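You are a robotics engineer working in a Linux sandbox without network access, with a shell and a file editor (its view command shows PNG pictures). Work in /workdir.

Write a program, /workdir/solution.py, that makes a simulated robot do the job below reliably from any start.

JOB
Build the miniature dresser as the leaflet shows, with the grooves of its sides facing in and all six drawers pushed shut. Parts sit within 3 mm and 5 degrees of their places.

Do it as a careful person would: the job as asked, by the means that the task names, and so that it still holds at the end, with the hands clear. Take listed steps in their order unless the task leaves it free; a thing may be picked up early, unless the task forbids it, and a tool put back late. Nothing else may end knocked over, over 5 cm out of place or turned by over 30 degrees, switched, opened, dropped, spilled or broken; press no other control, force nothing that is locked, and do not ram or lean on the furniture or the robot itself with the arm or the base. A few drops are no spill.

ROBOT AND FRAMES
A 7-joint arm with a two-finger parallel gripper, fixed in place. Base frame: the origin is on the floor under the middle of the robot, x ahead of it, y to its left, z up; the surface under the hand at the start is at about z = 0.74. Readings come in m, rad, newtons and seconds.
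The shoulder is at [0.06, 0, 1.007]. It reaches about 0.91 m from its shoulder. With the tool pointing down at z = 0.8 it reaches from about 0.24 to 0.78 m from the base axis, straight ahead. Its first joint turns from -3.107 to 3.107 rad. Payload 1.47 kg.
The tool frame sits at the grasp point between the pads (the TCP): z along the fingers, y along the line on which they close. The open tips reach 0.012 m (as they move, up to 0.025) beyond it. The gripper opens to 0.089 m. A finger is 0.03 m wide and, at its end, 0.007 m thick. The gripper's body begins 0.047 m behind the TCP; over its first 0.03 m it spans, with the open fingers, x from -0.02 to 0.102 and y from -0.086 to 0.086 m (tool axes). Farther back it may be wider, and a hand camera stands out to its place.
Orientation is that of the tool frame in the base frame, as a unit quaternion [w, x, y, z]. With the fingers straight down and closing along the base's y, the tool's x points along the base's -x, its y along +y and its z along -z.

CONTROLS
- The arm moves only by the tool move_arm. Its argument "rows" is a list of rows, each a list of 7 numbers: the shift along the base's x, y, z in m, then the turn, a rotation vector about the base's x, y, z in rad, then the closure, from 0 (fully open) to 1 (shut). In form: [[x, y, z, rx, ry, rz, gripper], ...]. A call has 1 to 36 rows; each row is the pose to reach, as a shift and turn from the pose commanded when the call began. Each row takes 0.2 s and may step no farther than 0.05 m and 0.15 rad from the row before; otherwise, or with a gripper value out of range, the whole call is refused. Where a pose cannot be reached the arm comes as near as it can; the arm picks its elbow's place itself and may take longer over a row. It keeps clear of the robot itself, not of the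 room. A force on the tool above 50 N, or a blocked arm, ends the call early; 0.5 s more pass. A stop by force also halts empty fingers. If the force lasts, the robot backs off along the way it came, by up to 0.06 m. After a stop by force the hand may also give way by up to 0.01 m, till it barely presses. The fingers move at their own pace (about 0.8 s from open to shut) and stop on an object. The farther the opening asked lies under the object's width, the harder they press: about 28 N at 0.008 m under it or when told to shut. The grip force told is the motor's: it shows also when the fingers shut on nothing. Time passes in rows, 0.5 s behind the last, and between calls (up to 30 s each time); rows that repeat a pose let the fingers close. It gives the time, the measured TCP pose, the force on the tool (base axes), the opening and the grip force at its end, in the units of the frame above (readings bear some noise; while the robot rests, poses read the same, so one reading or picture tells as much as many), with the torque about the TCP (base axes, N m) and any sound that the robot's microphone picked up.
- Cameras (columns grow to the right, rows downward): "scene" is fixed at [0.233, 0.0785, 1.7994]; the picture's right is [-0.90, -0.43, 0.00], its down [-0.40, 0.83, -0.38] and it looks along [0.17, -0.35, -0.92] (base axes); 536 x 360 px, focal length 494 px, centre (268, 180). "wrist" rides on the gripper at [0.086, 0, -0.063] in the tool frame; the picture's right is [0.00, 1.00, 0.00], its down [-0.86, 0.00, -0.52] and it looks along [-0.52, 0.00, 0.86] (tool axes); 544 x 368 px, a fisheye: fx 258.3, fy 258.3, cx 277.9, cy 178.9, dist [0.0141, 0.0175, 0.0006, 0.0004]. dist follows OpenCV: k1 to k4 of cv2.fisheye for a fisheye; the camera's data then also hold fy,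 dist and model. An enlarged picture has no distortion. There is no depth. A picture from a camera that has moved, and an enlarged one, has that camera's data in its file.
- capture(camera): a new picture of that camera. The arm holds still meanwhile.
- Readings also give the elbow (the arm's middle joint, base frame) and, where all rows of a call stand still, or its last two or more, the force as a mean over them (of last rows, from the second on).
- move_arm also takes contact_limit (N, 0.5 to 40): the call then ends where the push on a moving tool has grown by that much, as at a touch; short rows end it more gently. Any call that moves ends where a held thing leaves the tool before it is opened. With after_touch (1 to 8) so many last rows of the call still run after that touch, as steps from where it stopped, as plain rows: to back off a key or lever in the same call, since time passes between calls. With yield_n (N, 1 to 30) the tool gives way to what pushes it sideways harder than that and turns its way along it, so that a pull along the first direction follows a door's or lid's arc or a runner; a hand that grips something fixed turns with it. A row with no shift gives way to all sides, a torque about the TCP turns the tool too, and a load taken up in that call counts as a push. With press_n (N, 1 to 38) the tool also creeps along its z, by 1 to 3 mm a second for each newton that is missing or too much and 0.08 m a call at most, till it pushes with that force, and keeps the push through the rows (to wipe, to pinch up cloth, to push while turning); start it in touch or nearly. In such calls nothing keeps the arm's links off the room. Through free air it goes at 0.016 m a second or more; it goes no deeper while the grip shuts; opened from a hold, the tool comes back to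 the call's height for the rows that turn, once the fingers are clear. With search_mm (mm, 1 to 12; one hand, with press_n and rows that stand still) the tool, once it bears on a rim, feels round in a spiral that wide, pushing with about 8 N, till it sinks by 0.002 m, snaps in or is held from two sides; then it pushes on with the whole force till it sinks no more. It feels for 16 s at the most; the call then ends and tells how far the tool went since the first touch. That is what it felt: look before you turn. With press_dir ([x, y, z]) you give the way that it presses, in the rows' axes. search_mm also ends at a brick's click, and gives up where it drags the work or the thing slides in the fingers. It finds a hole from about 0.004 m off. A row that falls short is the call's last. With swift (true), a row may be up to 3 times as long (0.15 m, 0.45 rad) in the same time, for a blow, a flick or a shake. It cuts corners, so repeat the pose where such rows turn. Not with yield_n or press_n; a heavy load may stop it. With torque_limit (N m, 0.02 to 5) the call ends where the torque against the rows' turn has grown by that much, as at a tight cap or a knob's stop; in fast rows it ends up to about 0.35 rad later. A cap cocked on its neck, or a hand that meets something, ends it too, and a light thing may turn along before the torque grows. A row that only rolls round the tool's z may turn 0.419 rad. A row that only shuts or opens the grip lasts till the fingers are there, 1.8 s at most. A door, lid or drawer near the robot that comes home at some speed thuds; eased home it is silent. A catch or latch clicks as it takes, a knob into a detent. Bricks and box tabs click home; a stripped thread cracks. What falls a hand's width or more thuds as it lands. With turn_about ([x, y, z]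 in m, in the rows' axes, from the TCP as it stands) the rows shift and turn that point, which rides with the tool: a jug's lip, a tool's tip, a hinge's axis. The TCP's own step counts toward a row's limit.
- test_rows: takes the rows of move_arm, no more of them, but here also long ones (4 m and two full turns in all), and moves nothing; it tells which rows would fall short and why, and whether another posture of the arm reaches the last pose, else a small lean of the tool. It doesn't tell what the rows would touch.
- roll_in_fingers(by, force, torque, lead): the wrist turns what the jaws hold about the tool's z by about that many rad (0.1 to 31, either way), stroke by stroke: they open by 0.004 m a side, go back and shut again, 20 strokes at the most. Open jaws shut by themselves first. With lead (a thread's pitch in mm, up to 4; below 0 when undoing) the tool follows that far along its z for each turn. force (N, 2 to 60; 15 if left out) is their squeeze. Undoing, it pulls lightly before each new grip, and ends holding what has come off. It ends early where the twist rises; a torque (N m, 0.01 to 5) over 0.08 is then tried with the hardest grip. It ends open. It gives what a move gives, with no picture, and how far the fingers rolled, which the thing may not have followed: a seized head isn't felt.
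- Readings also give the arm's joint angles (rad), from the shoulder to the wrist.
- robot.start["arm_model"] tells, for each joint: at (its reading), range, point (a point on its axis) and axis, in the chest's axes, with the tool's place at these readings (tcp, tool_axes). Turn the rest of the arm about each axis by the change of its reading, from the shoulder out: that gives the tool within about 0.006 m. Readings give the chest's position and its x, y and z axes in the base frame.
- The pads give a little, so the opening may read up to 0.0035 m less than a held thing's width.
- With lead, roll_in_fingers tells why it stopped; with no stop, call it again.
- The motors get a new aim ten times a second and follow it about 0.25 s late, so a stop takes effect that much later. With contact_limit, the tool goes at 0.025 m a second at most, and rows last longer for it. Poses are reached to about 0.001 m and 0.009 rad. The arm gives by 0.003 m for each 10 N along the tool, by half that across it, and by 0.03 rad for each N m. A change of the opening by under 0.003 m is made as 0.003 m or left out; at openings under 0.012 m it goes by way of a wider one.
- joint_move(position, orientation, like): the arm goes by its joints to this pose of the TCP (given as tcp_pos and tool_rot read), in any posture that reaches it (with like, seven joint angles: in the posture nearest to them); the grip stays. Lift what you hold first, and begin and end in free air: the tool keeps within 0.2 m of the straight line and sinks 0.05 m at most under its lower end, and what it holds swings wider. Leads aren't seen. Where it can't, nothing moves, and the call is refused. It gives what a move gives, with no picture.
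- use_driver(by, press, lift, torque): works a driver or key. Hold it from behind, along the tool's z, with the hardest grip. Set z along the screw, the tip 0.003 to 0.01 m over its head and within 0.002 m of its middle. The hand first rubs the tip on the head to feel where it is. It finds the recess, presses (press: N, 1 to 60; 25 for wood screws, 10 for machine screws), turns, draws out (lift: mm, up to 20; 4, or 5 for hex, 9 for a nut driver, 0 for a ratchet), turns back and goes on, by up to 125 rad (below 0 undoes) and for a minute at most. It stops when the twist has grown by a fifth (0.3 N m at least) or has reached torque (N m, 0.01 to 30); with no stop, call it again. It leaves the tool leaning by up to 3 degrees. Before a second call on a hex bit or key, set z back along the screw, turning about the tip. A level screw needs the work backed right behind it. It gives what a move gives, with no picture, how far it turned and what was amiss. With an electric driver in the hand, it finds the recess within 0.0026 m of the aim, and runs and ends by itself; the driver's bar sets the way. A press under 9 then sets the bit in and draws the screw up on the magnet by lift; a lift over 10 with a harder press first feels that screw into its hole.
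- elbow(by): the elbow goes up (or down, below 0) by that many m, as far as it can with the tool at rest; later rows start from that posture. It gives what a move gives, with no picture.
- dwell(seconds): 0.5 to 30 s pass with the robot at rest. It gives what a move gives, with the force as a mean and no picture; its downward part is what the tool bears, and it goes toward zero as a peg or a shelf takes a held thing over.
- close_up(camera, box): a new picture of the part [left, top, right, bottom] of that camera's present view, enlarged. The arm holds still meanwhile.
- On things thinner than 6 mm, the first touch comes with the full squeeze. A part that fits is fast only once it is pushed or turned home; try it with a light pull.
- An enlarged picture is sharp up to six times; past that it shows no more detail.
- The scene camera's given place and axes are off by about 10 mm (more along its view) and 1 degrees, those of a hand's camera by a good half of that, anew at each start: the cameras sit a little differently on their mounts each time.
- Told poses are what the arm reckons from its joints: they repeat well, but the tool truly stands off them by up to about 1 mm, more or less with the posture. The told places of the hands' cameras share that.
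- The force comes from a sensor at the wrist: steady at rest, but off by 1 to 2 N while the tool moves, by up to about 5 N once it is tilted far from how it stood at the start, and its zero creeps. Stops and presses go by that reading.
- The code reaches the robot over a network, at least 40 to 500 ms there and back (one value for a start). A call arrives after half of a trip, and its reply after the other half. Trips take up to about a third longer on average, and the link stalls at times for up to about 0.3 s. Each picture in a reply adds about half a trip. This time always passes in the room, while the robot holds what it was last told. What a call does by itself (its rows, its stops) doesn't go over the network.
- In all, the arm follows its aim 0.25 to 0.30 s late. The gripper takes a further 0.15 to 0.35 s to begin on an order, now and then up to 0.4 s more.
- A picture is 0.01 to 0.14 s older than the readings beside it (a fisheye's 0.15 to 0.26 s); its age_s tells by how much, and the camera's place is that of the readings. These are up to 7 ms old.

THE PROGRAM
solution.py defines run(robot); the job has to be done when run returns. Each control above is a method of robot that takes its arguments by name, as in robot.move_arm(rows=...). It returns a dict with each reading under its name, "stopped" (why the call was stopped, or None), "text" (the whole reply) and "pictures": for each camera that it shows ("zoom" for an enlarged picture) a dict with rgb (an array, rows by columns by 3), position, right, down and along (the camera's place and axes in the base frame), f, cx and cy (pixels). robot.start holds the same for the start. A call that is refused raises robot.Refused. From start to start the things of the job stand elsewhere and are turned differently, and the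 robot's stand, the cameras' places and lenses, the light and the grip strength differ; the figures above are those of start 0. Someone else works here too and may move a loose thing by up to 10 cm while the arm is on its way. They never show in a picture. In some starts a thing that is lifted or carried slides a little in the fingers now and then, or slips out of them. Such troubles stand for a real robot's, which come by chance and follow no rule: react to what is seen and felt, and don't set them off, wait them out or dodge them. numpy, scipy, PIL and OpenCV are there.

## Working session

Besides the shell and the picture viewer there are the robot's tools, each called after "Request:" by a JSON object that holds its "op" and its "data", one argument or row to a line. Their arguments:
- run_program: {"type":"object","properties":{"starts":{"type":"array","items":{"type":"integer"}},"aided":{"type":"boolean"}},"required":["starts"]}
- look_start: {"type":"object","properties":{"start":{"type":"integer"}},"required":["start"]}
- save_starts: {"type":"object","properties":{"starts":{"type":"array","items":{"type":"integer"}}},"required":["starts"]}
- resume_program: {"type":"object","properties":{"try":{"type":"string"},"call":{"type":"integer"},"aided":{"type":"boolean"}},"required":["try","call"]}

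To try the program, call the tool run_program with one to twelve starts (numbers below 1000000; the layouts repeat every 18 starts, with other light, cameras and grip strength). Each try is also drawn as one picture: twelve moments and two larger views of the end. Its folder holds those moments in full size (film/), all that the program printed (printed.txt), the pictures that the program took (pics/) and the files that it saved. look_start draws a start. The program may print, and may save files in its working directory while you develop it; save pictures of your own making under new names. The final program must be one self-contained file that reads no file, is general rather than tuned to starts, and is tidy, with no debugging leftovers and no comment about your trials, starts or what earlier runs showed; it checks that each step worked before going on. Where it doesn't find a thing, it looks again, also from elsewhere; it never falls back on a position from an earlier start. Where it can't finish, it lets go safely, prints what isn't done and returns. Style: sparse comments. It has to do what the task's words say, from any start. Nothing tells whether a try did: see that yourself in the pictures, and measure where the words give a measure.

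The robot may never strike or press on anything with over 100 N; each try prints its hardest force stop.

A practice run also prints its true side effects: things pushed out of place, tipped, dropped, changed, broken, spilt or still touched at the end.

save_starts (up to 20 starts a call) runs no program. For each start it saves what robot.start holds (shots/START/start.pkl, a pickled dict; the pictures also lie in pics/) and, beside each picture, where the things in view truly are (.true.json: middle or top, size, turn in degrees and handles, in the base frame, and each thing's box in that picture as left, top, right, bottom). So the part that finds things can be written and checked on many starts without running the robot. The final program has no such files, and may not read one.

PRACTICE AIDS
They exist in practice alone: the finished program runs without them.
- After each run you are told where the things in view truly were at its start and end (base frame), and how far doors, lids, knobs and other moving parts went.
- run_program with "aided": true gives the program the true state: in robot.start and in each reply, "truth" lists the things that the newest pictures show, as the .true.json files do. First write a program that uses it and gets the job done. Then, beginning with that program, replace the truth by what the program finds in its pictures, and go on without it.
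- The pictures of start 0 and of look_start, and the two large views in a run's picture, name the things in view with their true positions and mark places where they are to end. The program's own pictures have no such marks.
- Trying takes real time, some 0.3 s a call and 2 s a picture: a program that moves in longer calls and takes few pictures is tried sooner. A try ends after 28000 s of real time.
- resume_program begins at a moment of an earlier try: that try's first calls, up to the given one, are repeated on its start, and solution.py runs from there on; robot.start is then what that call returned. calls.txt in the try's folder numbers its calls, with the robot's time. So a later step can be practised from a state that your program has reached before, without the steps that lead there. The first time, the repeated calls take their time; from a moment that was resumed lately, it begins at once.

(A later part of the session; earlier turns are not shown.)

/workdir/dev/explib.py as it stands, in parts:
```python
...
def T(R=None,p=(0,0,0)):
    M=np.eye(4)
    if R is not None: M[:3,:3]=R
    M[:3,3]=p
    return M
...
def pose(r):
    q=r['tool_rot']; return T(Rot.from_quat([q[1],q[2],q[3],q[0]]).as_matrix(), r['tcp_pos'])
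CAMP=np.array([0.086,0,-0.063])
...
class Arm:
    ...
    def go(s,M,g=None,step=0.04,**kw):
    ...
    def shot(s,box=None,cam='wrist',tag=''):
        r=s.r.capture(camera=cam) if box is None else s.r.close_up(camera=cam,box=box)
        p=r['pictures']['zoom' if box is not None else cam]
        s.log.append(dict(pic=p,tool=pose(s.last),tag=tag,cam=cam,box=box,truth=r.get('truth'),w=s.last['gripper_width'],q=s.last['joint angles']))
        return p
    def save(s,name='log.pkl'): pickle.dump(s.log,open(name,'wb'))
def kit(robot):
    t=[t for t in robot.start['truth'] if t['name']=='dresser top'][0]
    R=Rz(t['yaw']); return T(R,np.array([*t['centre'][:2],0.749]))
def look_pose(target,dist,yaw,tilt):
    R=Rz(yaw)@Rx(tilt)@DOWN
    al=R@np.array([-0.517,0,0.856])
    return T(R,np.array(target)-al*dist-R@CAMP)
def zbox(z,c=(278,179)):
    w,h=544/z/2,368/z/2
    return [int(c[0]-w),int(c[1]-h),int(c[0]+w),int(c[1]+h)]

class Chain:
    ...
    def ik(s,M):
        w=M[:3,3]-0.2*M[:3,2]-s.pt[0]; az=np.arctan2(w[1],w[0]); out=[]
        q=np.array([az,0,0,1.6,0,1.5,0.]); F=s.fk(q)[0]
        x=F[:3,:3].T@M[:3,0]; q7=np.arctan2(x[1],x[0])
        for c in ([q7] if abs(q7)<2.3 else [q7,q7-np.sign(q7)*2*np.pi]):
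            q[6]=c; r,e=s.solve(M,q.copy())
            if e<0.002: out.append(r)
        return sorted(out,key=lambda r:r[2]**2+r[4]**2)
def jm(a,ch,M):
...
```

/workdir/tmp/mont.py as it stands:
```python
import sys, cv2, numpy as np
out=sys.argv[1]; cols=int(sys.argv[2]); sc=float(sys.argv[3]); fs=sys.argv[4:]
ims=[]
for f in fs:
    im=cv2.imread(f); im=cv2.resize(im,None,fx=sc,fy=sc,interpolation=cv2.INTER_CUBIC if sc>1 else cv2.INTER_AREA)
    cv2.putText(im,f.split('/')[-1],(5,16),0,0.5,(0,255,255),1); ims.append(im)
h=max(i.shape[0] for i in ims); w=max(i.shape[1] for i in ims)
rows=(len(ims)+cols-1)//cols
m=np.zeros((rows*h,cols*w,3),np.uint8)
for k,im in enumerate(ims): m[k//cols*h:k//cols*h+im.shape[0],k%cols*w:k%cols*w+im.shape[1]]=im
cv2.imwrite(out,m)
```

```bash
cd /workdir
cat > dev/exp3.py <<'E'
def run(robot):
    a=Arm(robot); K=kit(robot); ch=Chain(robot.start)
    def view(tag,t,d,yaw,tilt,zs=(2.5,),extra=()):
        M=K@look_pose(t,d,yaw,tilt)
        hi=M.copy(); hi[2,3]=max(M[2,3],0.97)
        c=a.cmd.copy(); c[2,3]=max(c[2,3],0.97); a.go(c)
        if not ch.ik(M) or jm(a,ch,hi) is None: return
        r=a.go(M); a.last=robot.dwell(seconds=0.5)
        for z in zs: p=a.shot(zbox(z) if z>1 else None,tag=tag)
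        for P,z in extra:
            C=pose(a.last)@T(np.array([[0,-.856,-.517],[1,0,0],[0,-.517,.856]]),CAMP+[-.008,-.002,0])
            q=(np.linalg.inv(C)@K@np.r_[P,1])[:3]; th=np.arctan2(np.hypot(*q[:2]),q[2]); uv=258.3*th*q[:2]/np.hypot(*q[:2])+[278,179]
            try: a.shot(zbox(z,uv),tag=tag+'_d')
            except robot.Refused as e: print(e)
    B=(0.175,0.155,0.019)
    for yaw,tilt,d in [(90,-25,.2),(90,10,.22),(180,-25,.2),(270,-25,.2),(0,15,.22),(45,-10,.2),(135,-10,.22),(225,-10,.22),(90,-25,.3)]:
        view('base',B,d,yaw,tilt)
    for yaw,tilt in [(90,-25),(180,-25),(270,-25),(0,20)]: view('top',(0,0,0.018),0.2,yaw,tilt)
    view('rail',(-0.16,0.018,0.015),0.2,0,28,(2.5,),[((-0.11,0.018,0.012),6)])
    view('rail',(-0.16,0.018,0.015),0.2,-90,20,(2.5,),[((-0.22,0.018,0.012),6)])
    view('rail',(-0.16,0.018,0.015),0.2,-90,-30,(2.5,))
    view('side',(0.025,0.103,0.06),0.22,90,35,(2.5,),[((0.025,0.103,0.11),6),((0.025,0.085,0.04),6),((0.025,0.103,0.005),6)])
    view('side',(0.025,0.103,0.06),0.22,0,35,(2.5,),[((0.025,0.103,0.11),6),((0.025,0.08,0.07),6),((0.025,0.08,0.005),6),((-0.04,0.08,0.07),6)])
    view('side',(-0.04,0.103,0.06),0.24,30,25,(2.5,))
    view('side',(-0.105,0.103,0.06),0.22,-90,35,(2.5,),[((-0.105,0.103,0.11),6)])
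    view('side',(-0.04,0.103,0.113),0.18,90,-30,(2.5,),[((-0.04,0.103,0.11),6)])
    view('back',(-0.095,0.19,0.06),0.22,-90,30,(2.5,),[((-0.16,0.19,0.1),6),((-0.16,0.19,0.0),6)])
    view('back',(-0.095,0.19,0.06),0.25,-130,10,(2.5,),[((-0.16,0.19,0.1),6),((-0.16,0.19,0.0),6)])
    view('back',(-0.095,0.19,0.1),0.2,-90,-30,(2.5,),[((-0.16,0.19,0.1),6)])
    view('shelf',(0.31,0,0.011),0.17,-90,30,(5,),[((0.282,-0.022,0.011),6)])
    view('shelf',(0.31,0,0.011),0.17,0,30,(5,))
    view('shelf',(0.31,0,0.011),0.17,90,-30,(5,))
    D=[t for t in robot.start['truth'] if 'mini' in t['name']]; Ki=np.linalg.inv(K)
    d=min(D,key=lambda t:np.linalg.norm((Ki@np.r_[t['centre'],1])[:2]-[.17,-.02])); p=(Ki@np.r_[d['centre'],1])[:3]; y=d['yaw']+45
    for yaw,tilt in [(0,25),(90,30),(180,30),(270,30),(135,20),(90,-30)]: view('drawer',p,0.18,y+yaw,tilt,(5,))
    view('leaf',(0.175,0.33,0.1),0.35,0,0,(1,))
    view('leaf',(0.175,0.33,0.1),0.35,60,0,(1,))
    view('leaf',(0.175,0.33,0.1),0.35,-60,0,(1,))
    a.save()
E
cat dev/explib.py dev/exp3.py > solution.py
```

```text
(no output)
```

Request:
{"op": "run_program", "data": {
  "starts": [14],
  "aided": true
}}

```text
start 14: the program ran to its end; ended at 252 s after 158 calls; force stops 0; side effects: none; picture: runs/006_start14/film.png
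truly, at the start (base frame, m): dresser side middle [0.258, 0.541, 0.805], turned -45.0 degrees; dresser divider middle [0.212, 0.587, 0.805], turned -45.0 degrees; dresser side middle [0.166, 0.633, 0.805], turned 135.0 degrees; dresser back middle [0.235, 0.687, 0.8], turned -45.0 degrees; dresser top middle [0.168, 0.486, 0.762], turned -45.0 degrees; gallery rail middle [0.067, 0.612, 0.763], turned -45.0 degrees; drawer shelf middle [0.385, 0.265, 0.76], turned -45.0 degrees; drawer shelf middle [0.442, 0.209, 0.76], turned -45.0 degrees; drawer shelf middle [0.499, 0.152, 0.76], turned -45.0 degrees; drawer shelf middle [0.555, 0.095, 0.76], turned -45.0 degrees; miniature drawer middle [0.55, 0.371, 0.762], turned 147.0 degrees; miniature drawer middle [0.619, 0.31, 0.762], turned -125.0 degrees; miniature drawer middle [0.706, 0.172, 0.76], turned -8.0 degrees; miniature drawer middle [0.242, 0.316, 0.762], turned -40.0 degrees; miniature drawer middle [0.5, 0.3, 0.762], turned -100.0 degrees; miniature drawer middle [0.594, 0.218, 0.762], turned 180.0 degrees
truly, at the end (base frame, m): dresser side middle [0.258, 0.541, 0.805], turned -45.0 degrees; dresser divider middle [0.212, 0.587, 0.805], turned -45.0 degrees; dresser side middle [0.166, 0.633, 0.805], turned 135.0 degrees; dresser back middle [0.235, 0.687, 0.8], turned -45.0 degrees; dresser top middle [0.168, 0.486, 0.762], turned -45.0 degrees; gallery rail middle [0.067, 0.612, 0.763], turned -45.0 degrees; drawer shelf middle [0.385, 0.265, 0.76], turned -45.0 degrees; drawer shelf middle [0.442, 0.209, 0.76], turned -45.0 degrees; drawer shelf middle [0.499, 0.152, 0.76], turned -45.0 degrees; drawer shelf middle [0.555, 0.095, 0.76], turned -45.0 degrees; miniature drawer middle [0.55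, 0.371, 0.762], turned 147.0 degrees; miniature drawer middle [0.619, 0.31, 0.762], turned -125.0 degrees; miniature drawer middle [0.706, 0.172, 0.76], turned -8.0 degrees; miniature drawer middle [0.242, 0.316, 0.762], turned -40.0 degrees; miniature drawer middle [0.5, 0.3, 0.762], turned -100.0 degrees; miniature drawer middle [0.594, 0.218, 0.762], turned 180.0 degrees
832 -0.1   ] dt 1.7 None
jm [ 1.37 -0.2   0.1   2.37 -0.41  0.67  0.97] [1.422, -0.197, 0.051, 2.367, -0.433, 0.674, 0.986] [-0.8168 -0.4168 -0.4   ] dt 2.6 None
jm [ 1.18 -0.06 -0.03  2.18  0.51  0.93 -1.5 ] [1.285, -0.059, -0.141, 2.173, 0.506, 0.935, -1.501] [0.5168 0.2832 0.7   ] dt 3.8 None
jm [ 1.42 -0.23  0.07  2.37 -0.3   0.76 -2.24] [1.361, -0.232, 0.129, 2.368, -0.288, 0.752, -2.243] [ 0.0293 -0.0707  0.5   ] dt 2.8 None
jm [ 1.83  0.14 -0.08  1.97 -0.55  0.82 -1.83] [1.765, 0.145, -0.003, 1.967, -0.559, 0.822, -1.822] [ 0.1914  0.6173 -0.3   ] dt 1.5 None
no ik [0.0299 0.6496 0.97  ]
jm [ 1.28  0.19  0.12  1.92  0.57  0.8  -1.32] [1.265, 0.195, 0.129, 1.92, 0.578, 0.803, -1.326] [ 0.01   -0.3658 -0.1   ] dt 2.3 None
jm [0.73 0.21 0.12 1.87 0.66 1.12 1.31] [0.78, 0.213, 0.061, 1.864, 0.67, 1.127, 1.312] [ 0.3953 -0.0593  0.2   ] dt 4.2 None
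jm [ 1.16 -0.2   0.2   2.43 -0.67  0.47 -2.02] [1.119, -0.195, 0.241, 2.431, -0.658, 0.461, -2.028] [ 0.2854  0.4407 -0.4   ] dt 4.8 None
jm [ 2.17 -0.18 -0.84  2.32 -0.27  0.51 -2.93] [2.108, -0.164, -0.782, 2.325, -0.239, 0.503, -2.96] [ 0.265   0.2665 -0.4   ] dt 2.1 None
jm [ 0.97  0.65  0.24  1.25  0.39  1.09 -1.36] [0.955, 0.661, 0.267, 1.241, 0.367, 1.091, -1.349] [ 0.8257  0.2738 -0.1   ] dt 3.0 None
jm [ 1.01 -0.08  0.04  2.17 -0.53  1.25 -1.09] [0.972, -0.082, 0.068, 2.169, -0.531, 1.244, -1.093] [ 0.6295 -0.3295  0.3   ] dt 2.2 None
jm [ 0.69 -0.66 -0.04  2.81  0.1   0.47  2.93] [0.661, -0.656, -0.007, 2.812, 0.129, 0.469, 2.915] [ 0.2295 -0.3643  0.2   ] dt 5.5 None
jm [ 1.   -0.08  0.04  2.17 -0.53  1.24  2.04] [0.962, -0.082, 0.073, 2.171, -0.534, 1.241, 2.042] [0.2147 0.6853 0.4   ] dt 2.1 None
jm [ 1.07 -0.89  0.06  2.88 -0.08  0.73 -2.85] [1.086, -0.892, 0.044, 2.883, -0.11, 0.724, -2.826] [-0.1449  0.2882 -0.3   ] dt 6.5 None
jm [ 0.72 -0.29 -0.1   2.38  0.51  1.24  1.11] [0.653, -0.291, -0.045, 2.379, 0.522, 1.246, 1.093] [ 0.0306 -0.2974 -0.1   ] dt 5.4 None
jm [ 0.99  0.26 -0.    1.7   0.06  1.71  0.11] [0.967, 0.255, 0.026, 1.698, 0.056, 1.705, 0.113] [-0.3026  0.4306 -0.2   ] dt 2.2 None
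jm [ 1.41 -0.11  0.03  2.17 -0.44  1.39 -0.85] [1.342, -0.106, 0.098, 2.173, -0.431, 1.391, -0.86] [0.6694 0.1974 0.3   ] dt 2.2 None
jm [ 0.84 -0.07 -0.01  2.1   0.24  1.38  0.67] [0.906, -0.068, -0.077, 2.093, 0.232, 1.389, 0.674] [ 0.4584 -0.0932  0.3   ] dt 2.9 None
jm [ 1.38 -0.13  0.04  2.2  -0.45  1.38  2.27] [1.318, -0.131, 0.096, 2.201, -0.44, 1.375, 2.267] [ 0.502  -0.1425  0.4   ] dt 2.8 None
```

```bash
cd /workdir; python3 - <<'E'
import pickle,cv2,os
L=pickle.load(open('runs/006_start14/log.pkl','rb'))
os.makedirs('tmp/g',exist_ok=True)
for i,l in enumerate(L):
    cv2.imwrite(f'tmp/g/{i:02d}_{l["tag"]}.png',l['pic']['rgb'][...,::-1])
print(sorted(os.listdir('tmp/g')))
E
python3 tmp/mont.py tmp/m.png 4 0.85 $(ls tmp/g/*rail* tmp/g/*side* | head -16)
```

```text
['00_base.png', '01_base.png', '02_base.png', '03_base.png', '04_base.png', '05_base.png', '06_base.png', '07_base.png', '08_base.png', '09_top.png', '10_top.png', '11_top.png', '12_top.png', '13_rail.png', '14_rail_d.png', '15_rail.png', '16_side.png', '17_side_d.png', '18_side_d.png', '19_side_d.png', '20_side.png', '21_side_d.png', '22_side_d.png', '23_side_d.png', '24_side_d.png', '25_side.png', '26_back.png', '27_back_d.png', '28_shelf.png', '29_shelf_d.png', '30_shelf.png', '31_shelf.png', '32_drawer.png', '33_drawer.png', '34_drawer.png', '35_drawer.png', '36_drawer.png', '37_drawer.png']
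```

View /workdir/tmp/m.png

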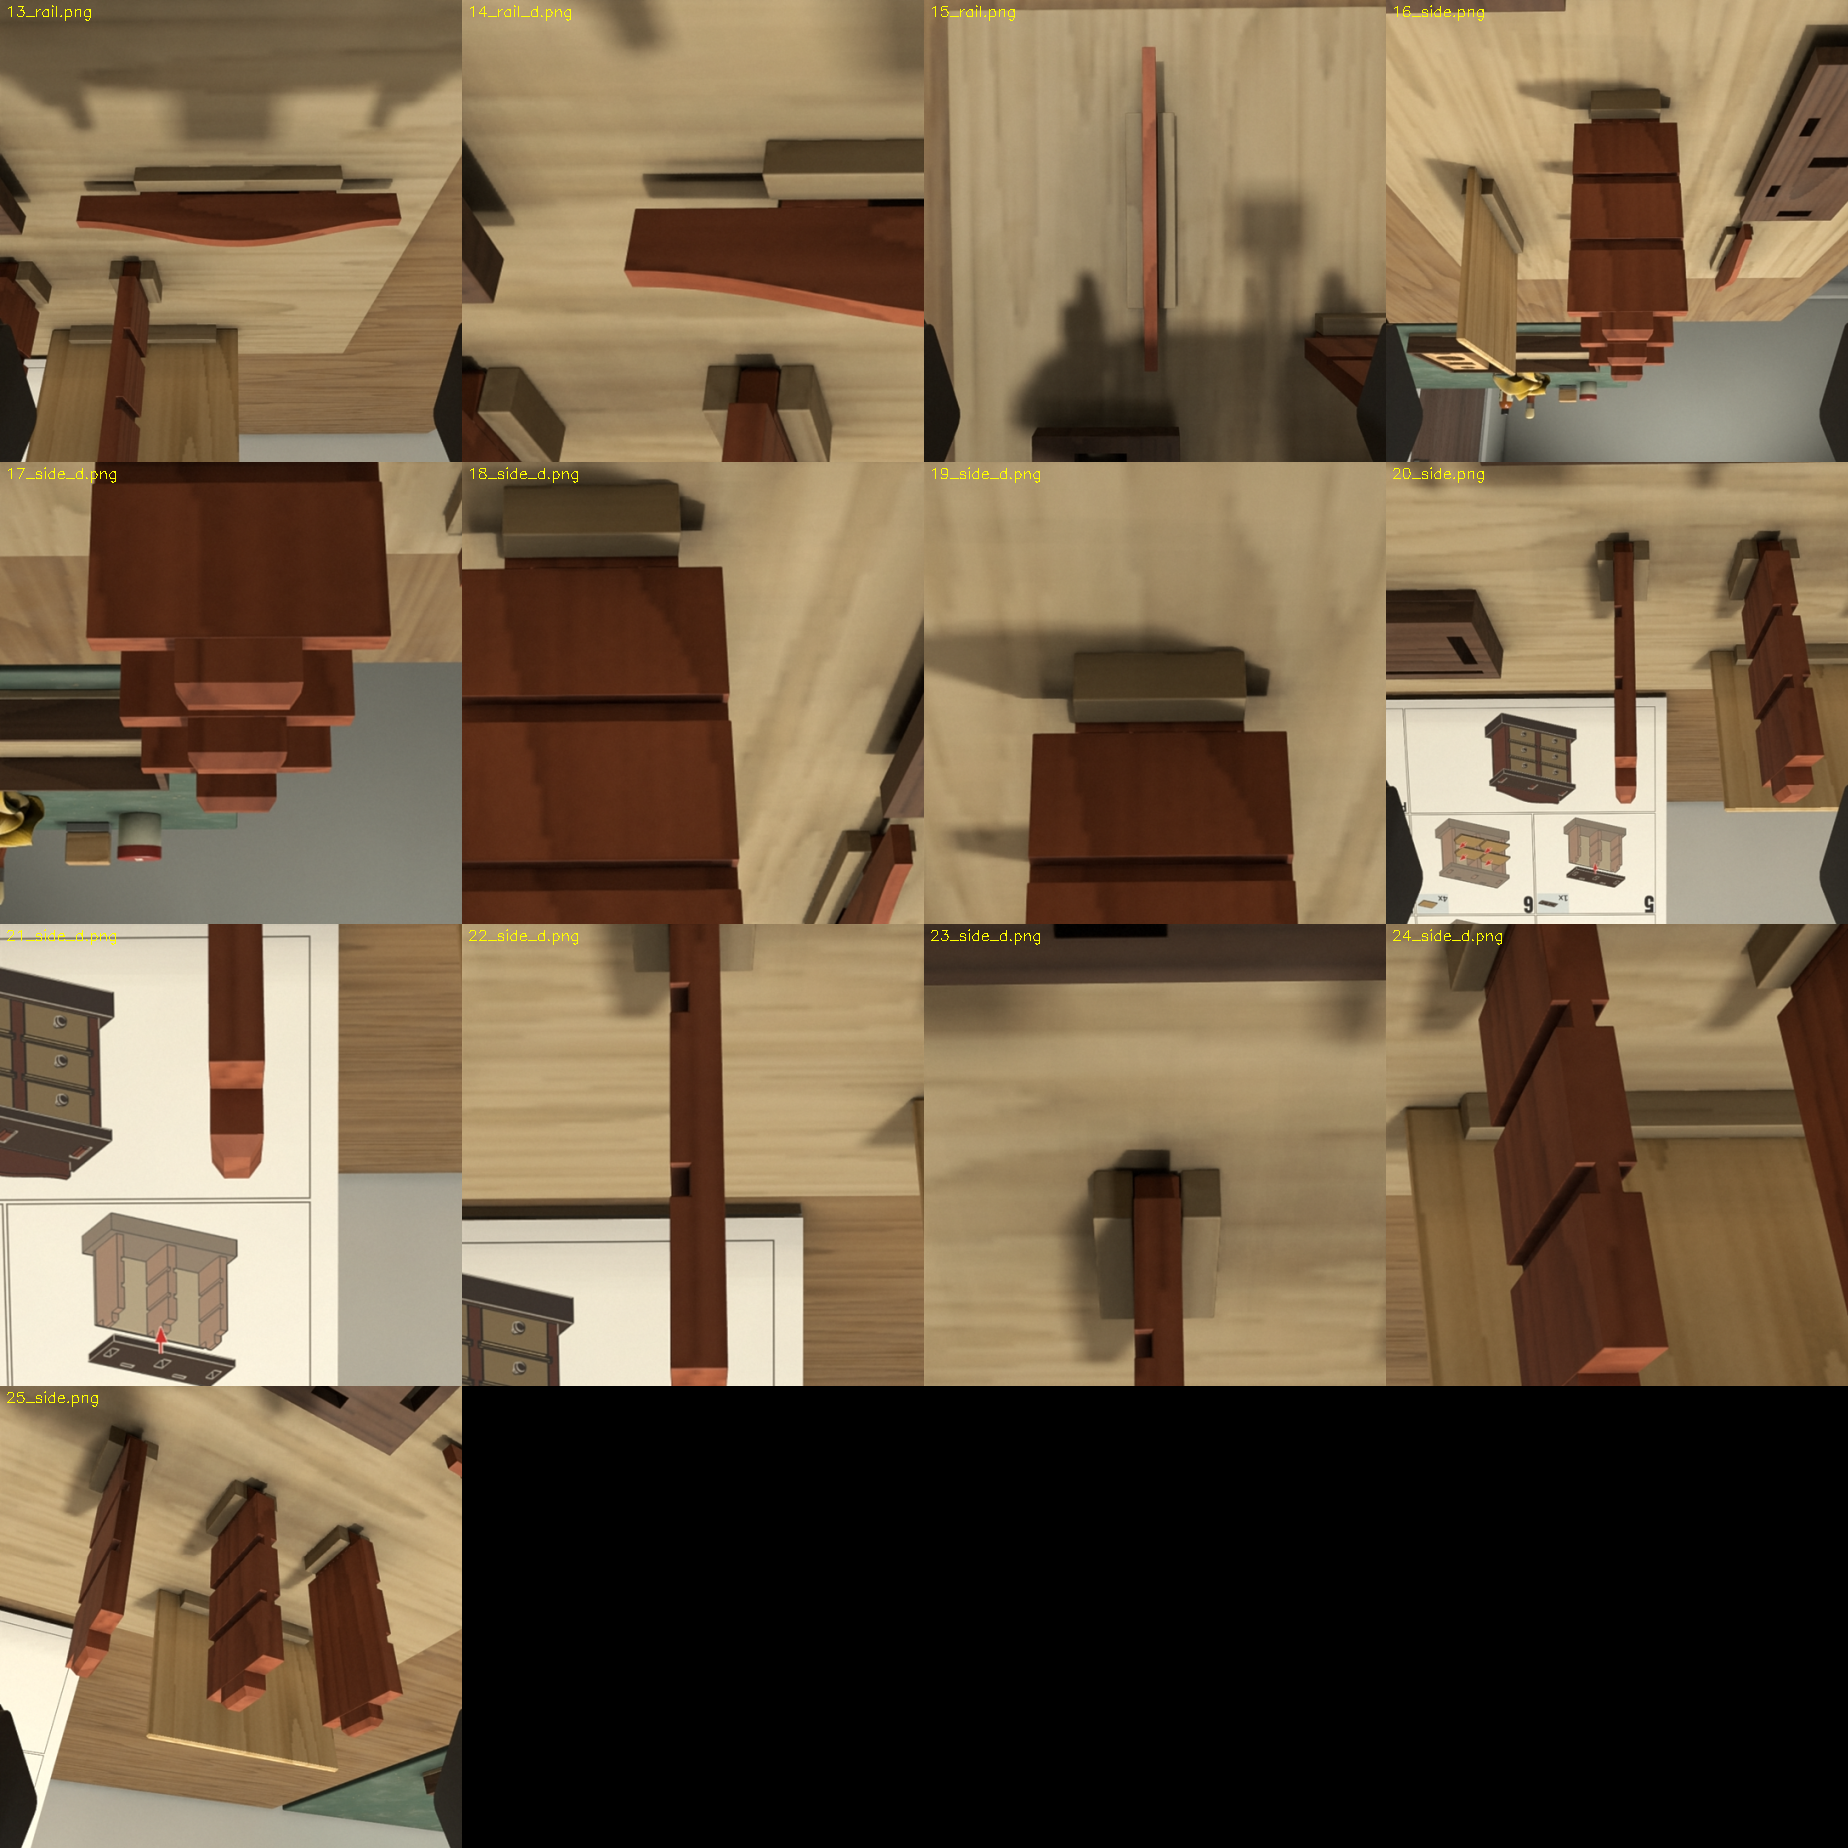

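```bash
cd /workdir; python3 tmp/mont.py tmp/m.png 4 0.85 $(ls tmp/g/*back* tmp/g/*shelf* tmp/g/*drawer*)
```

```text
(no output)
```

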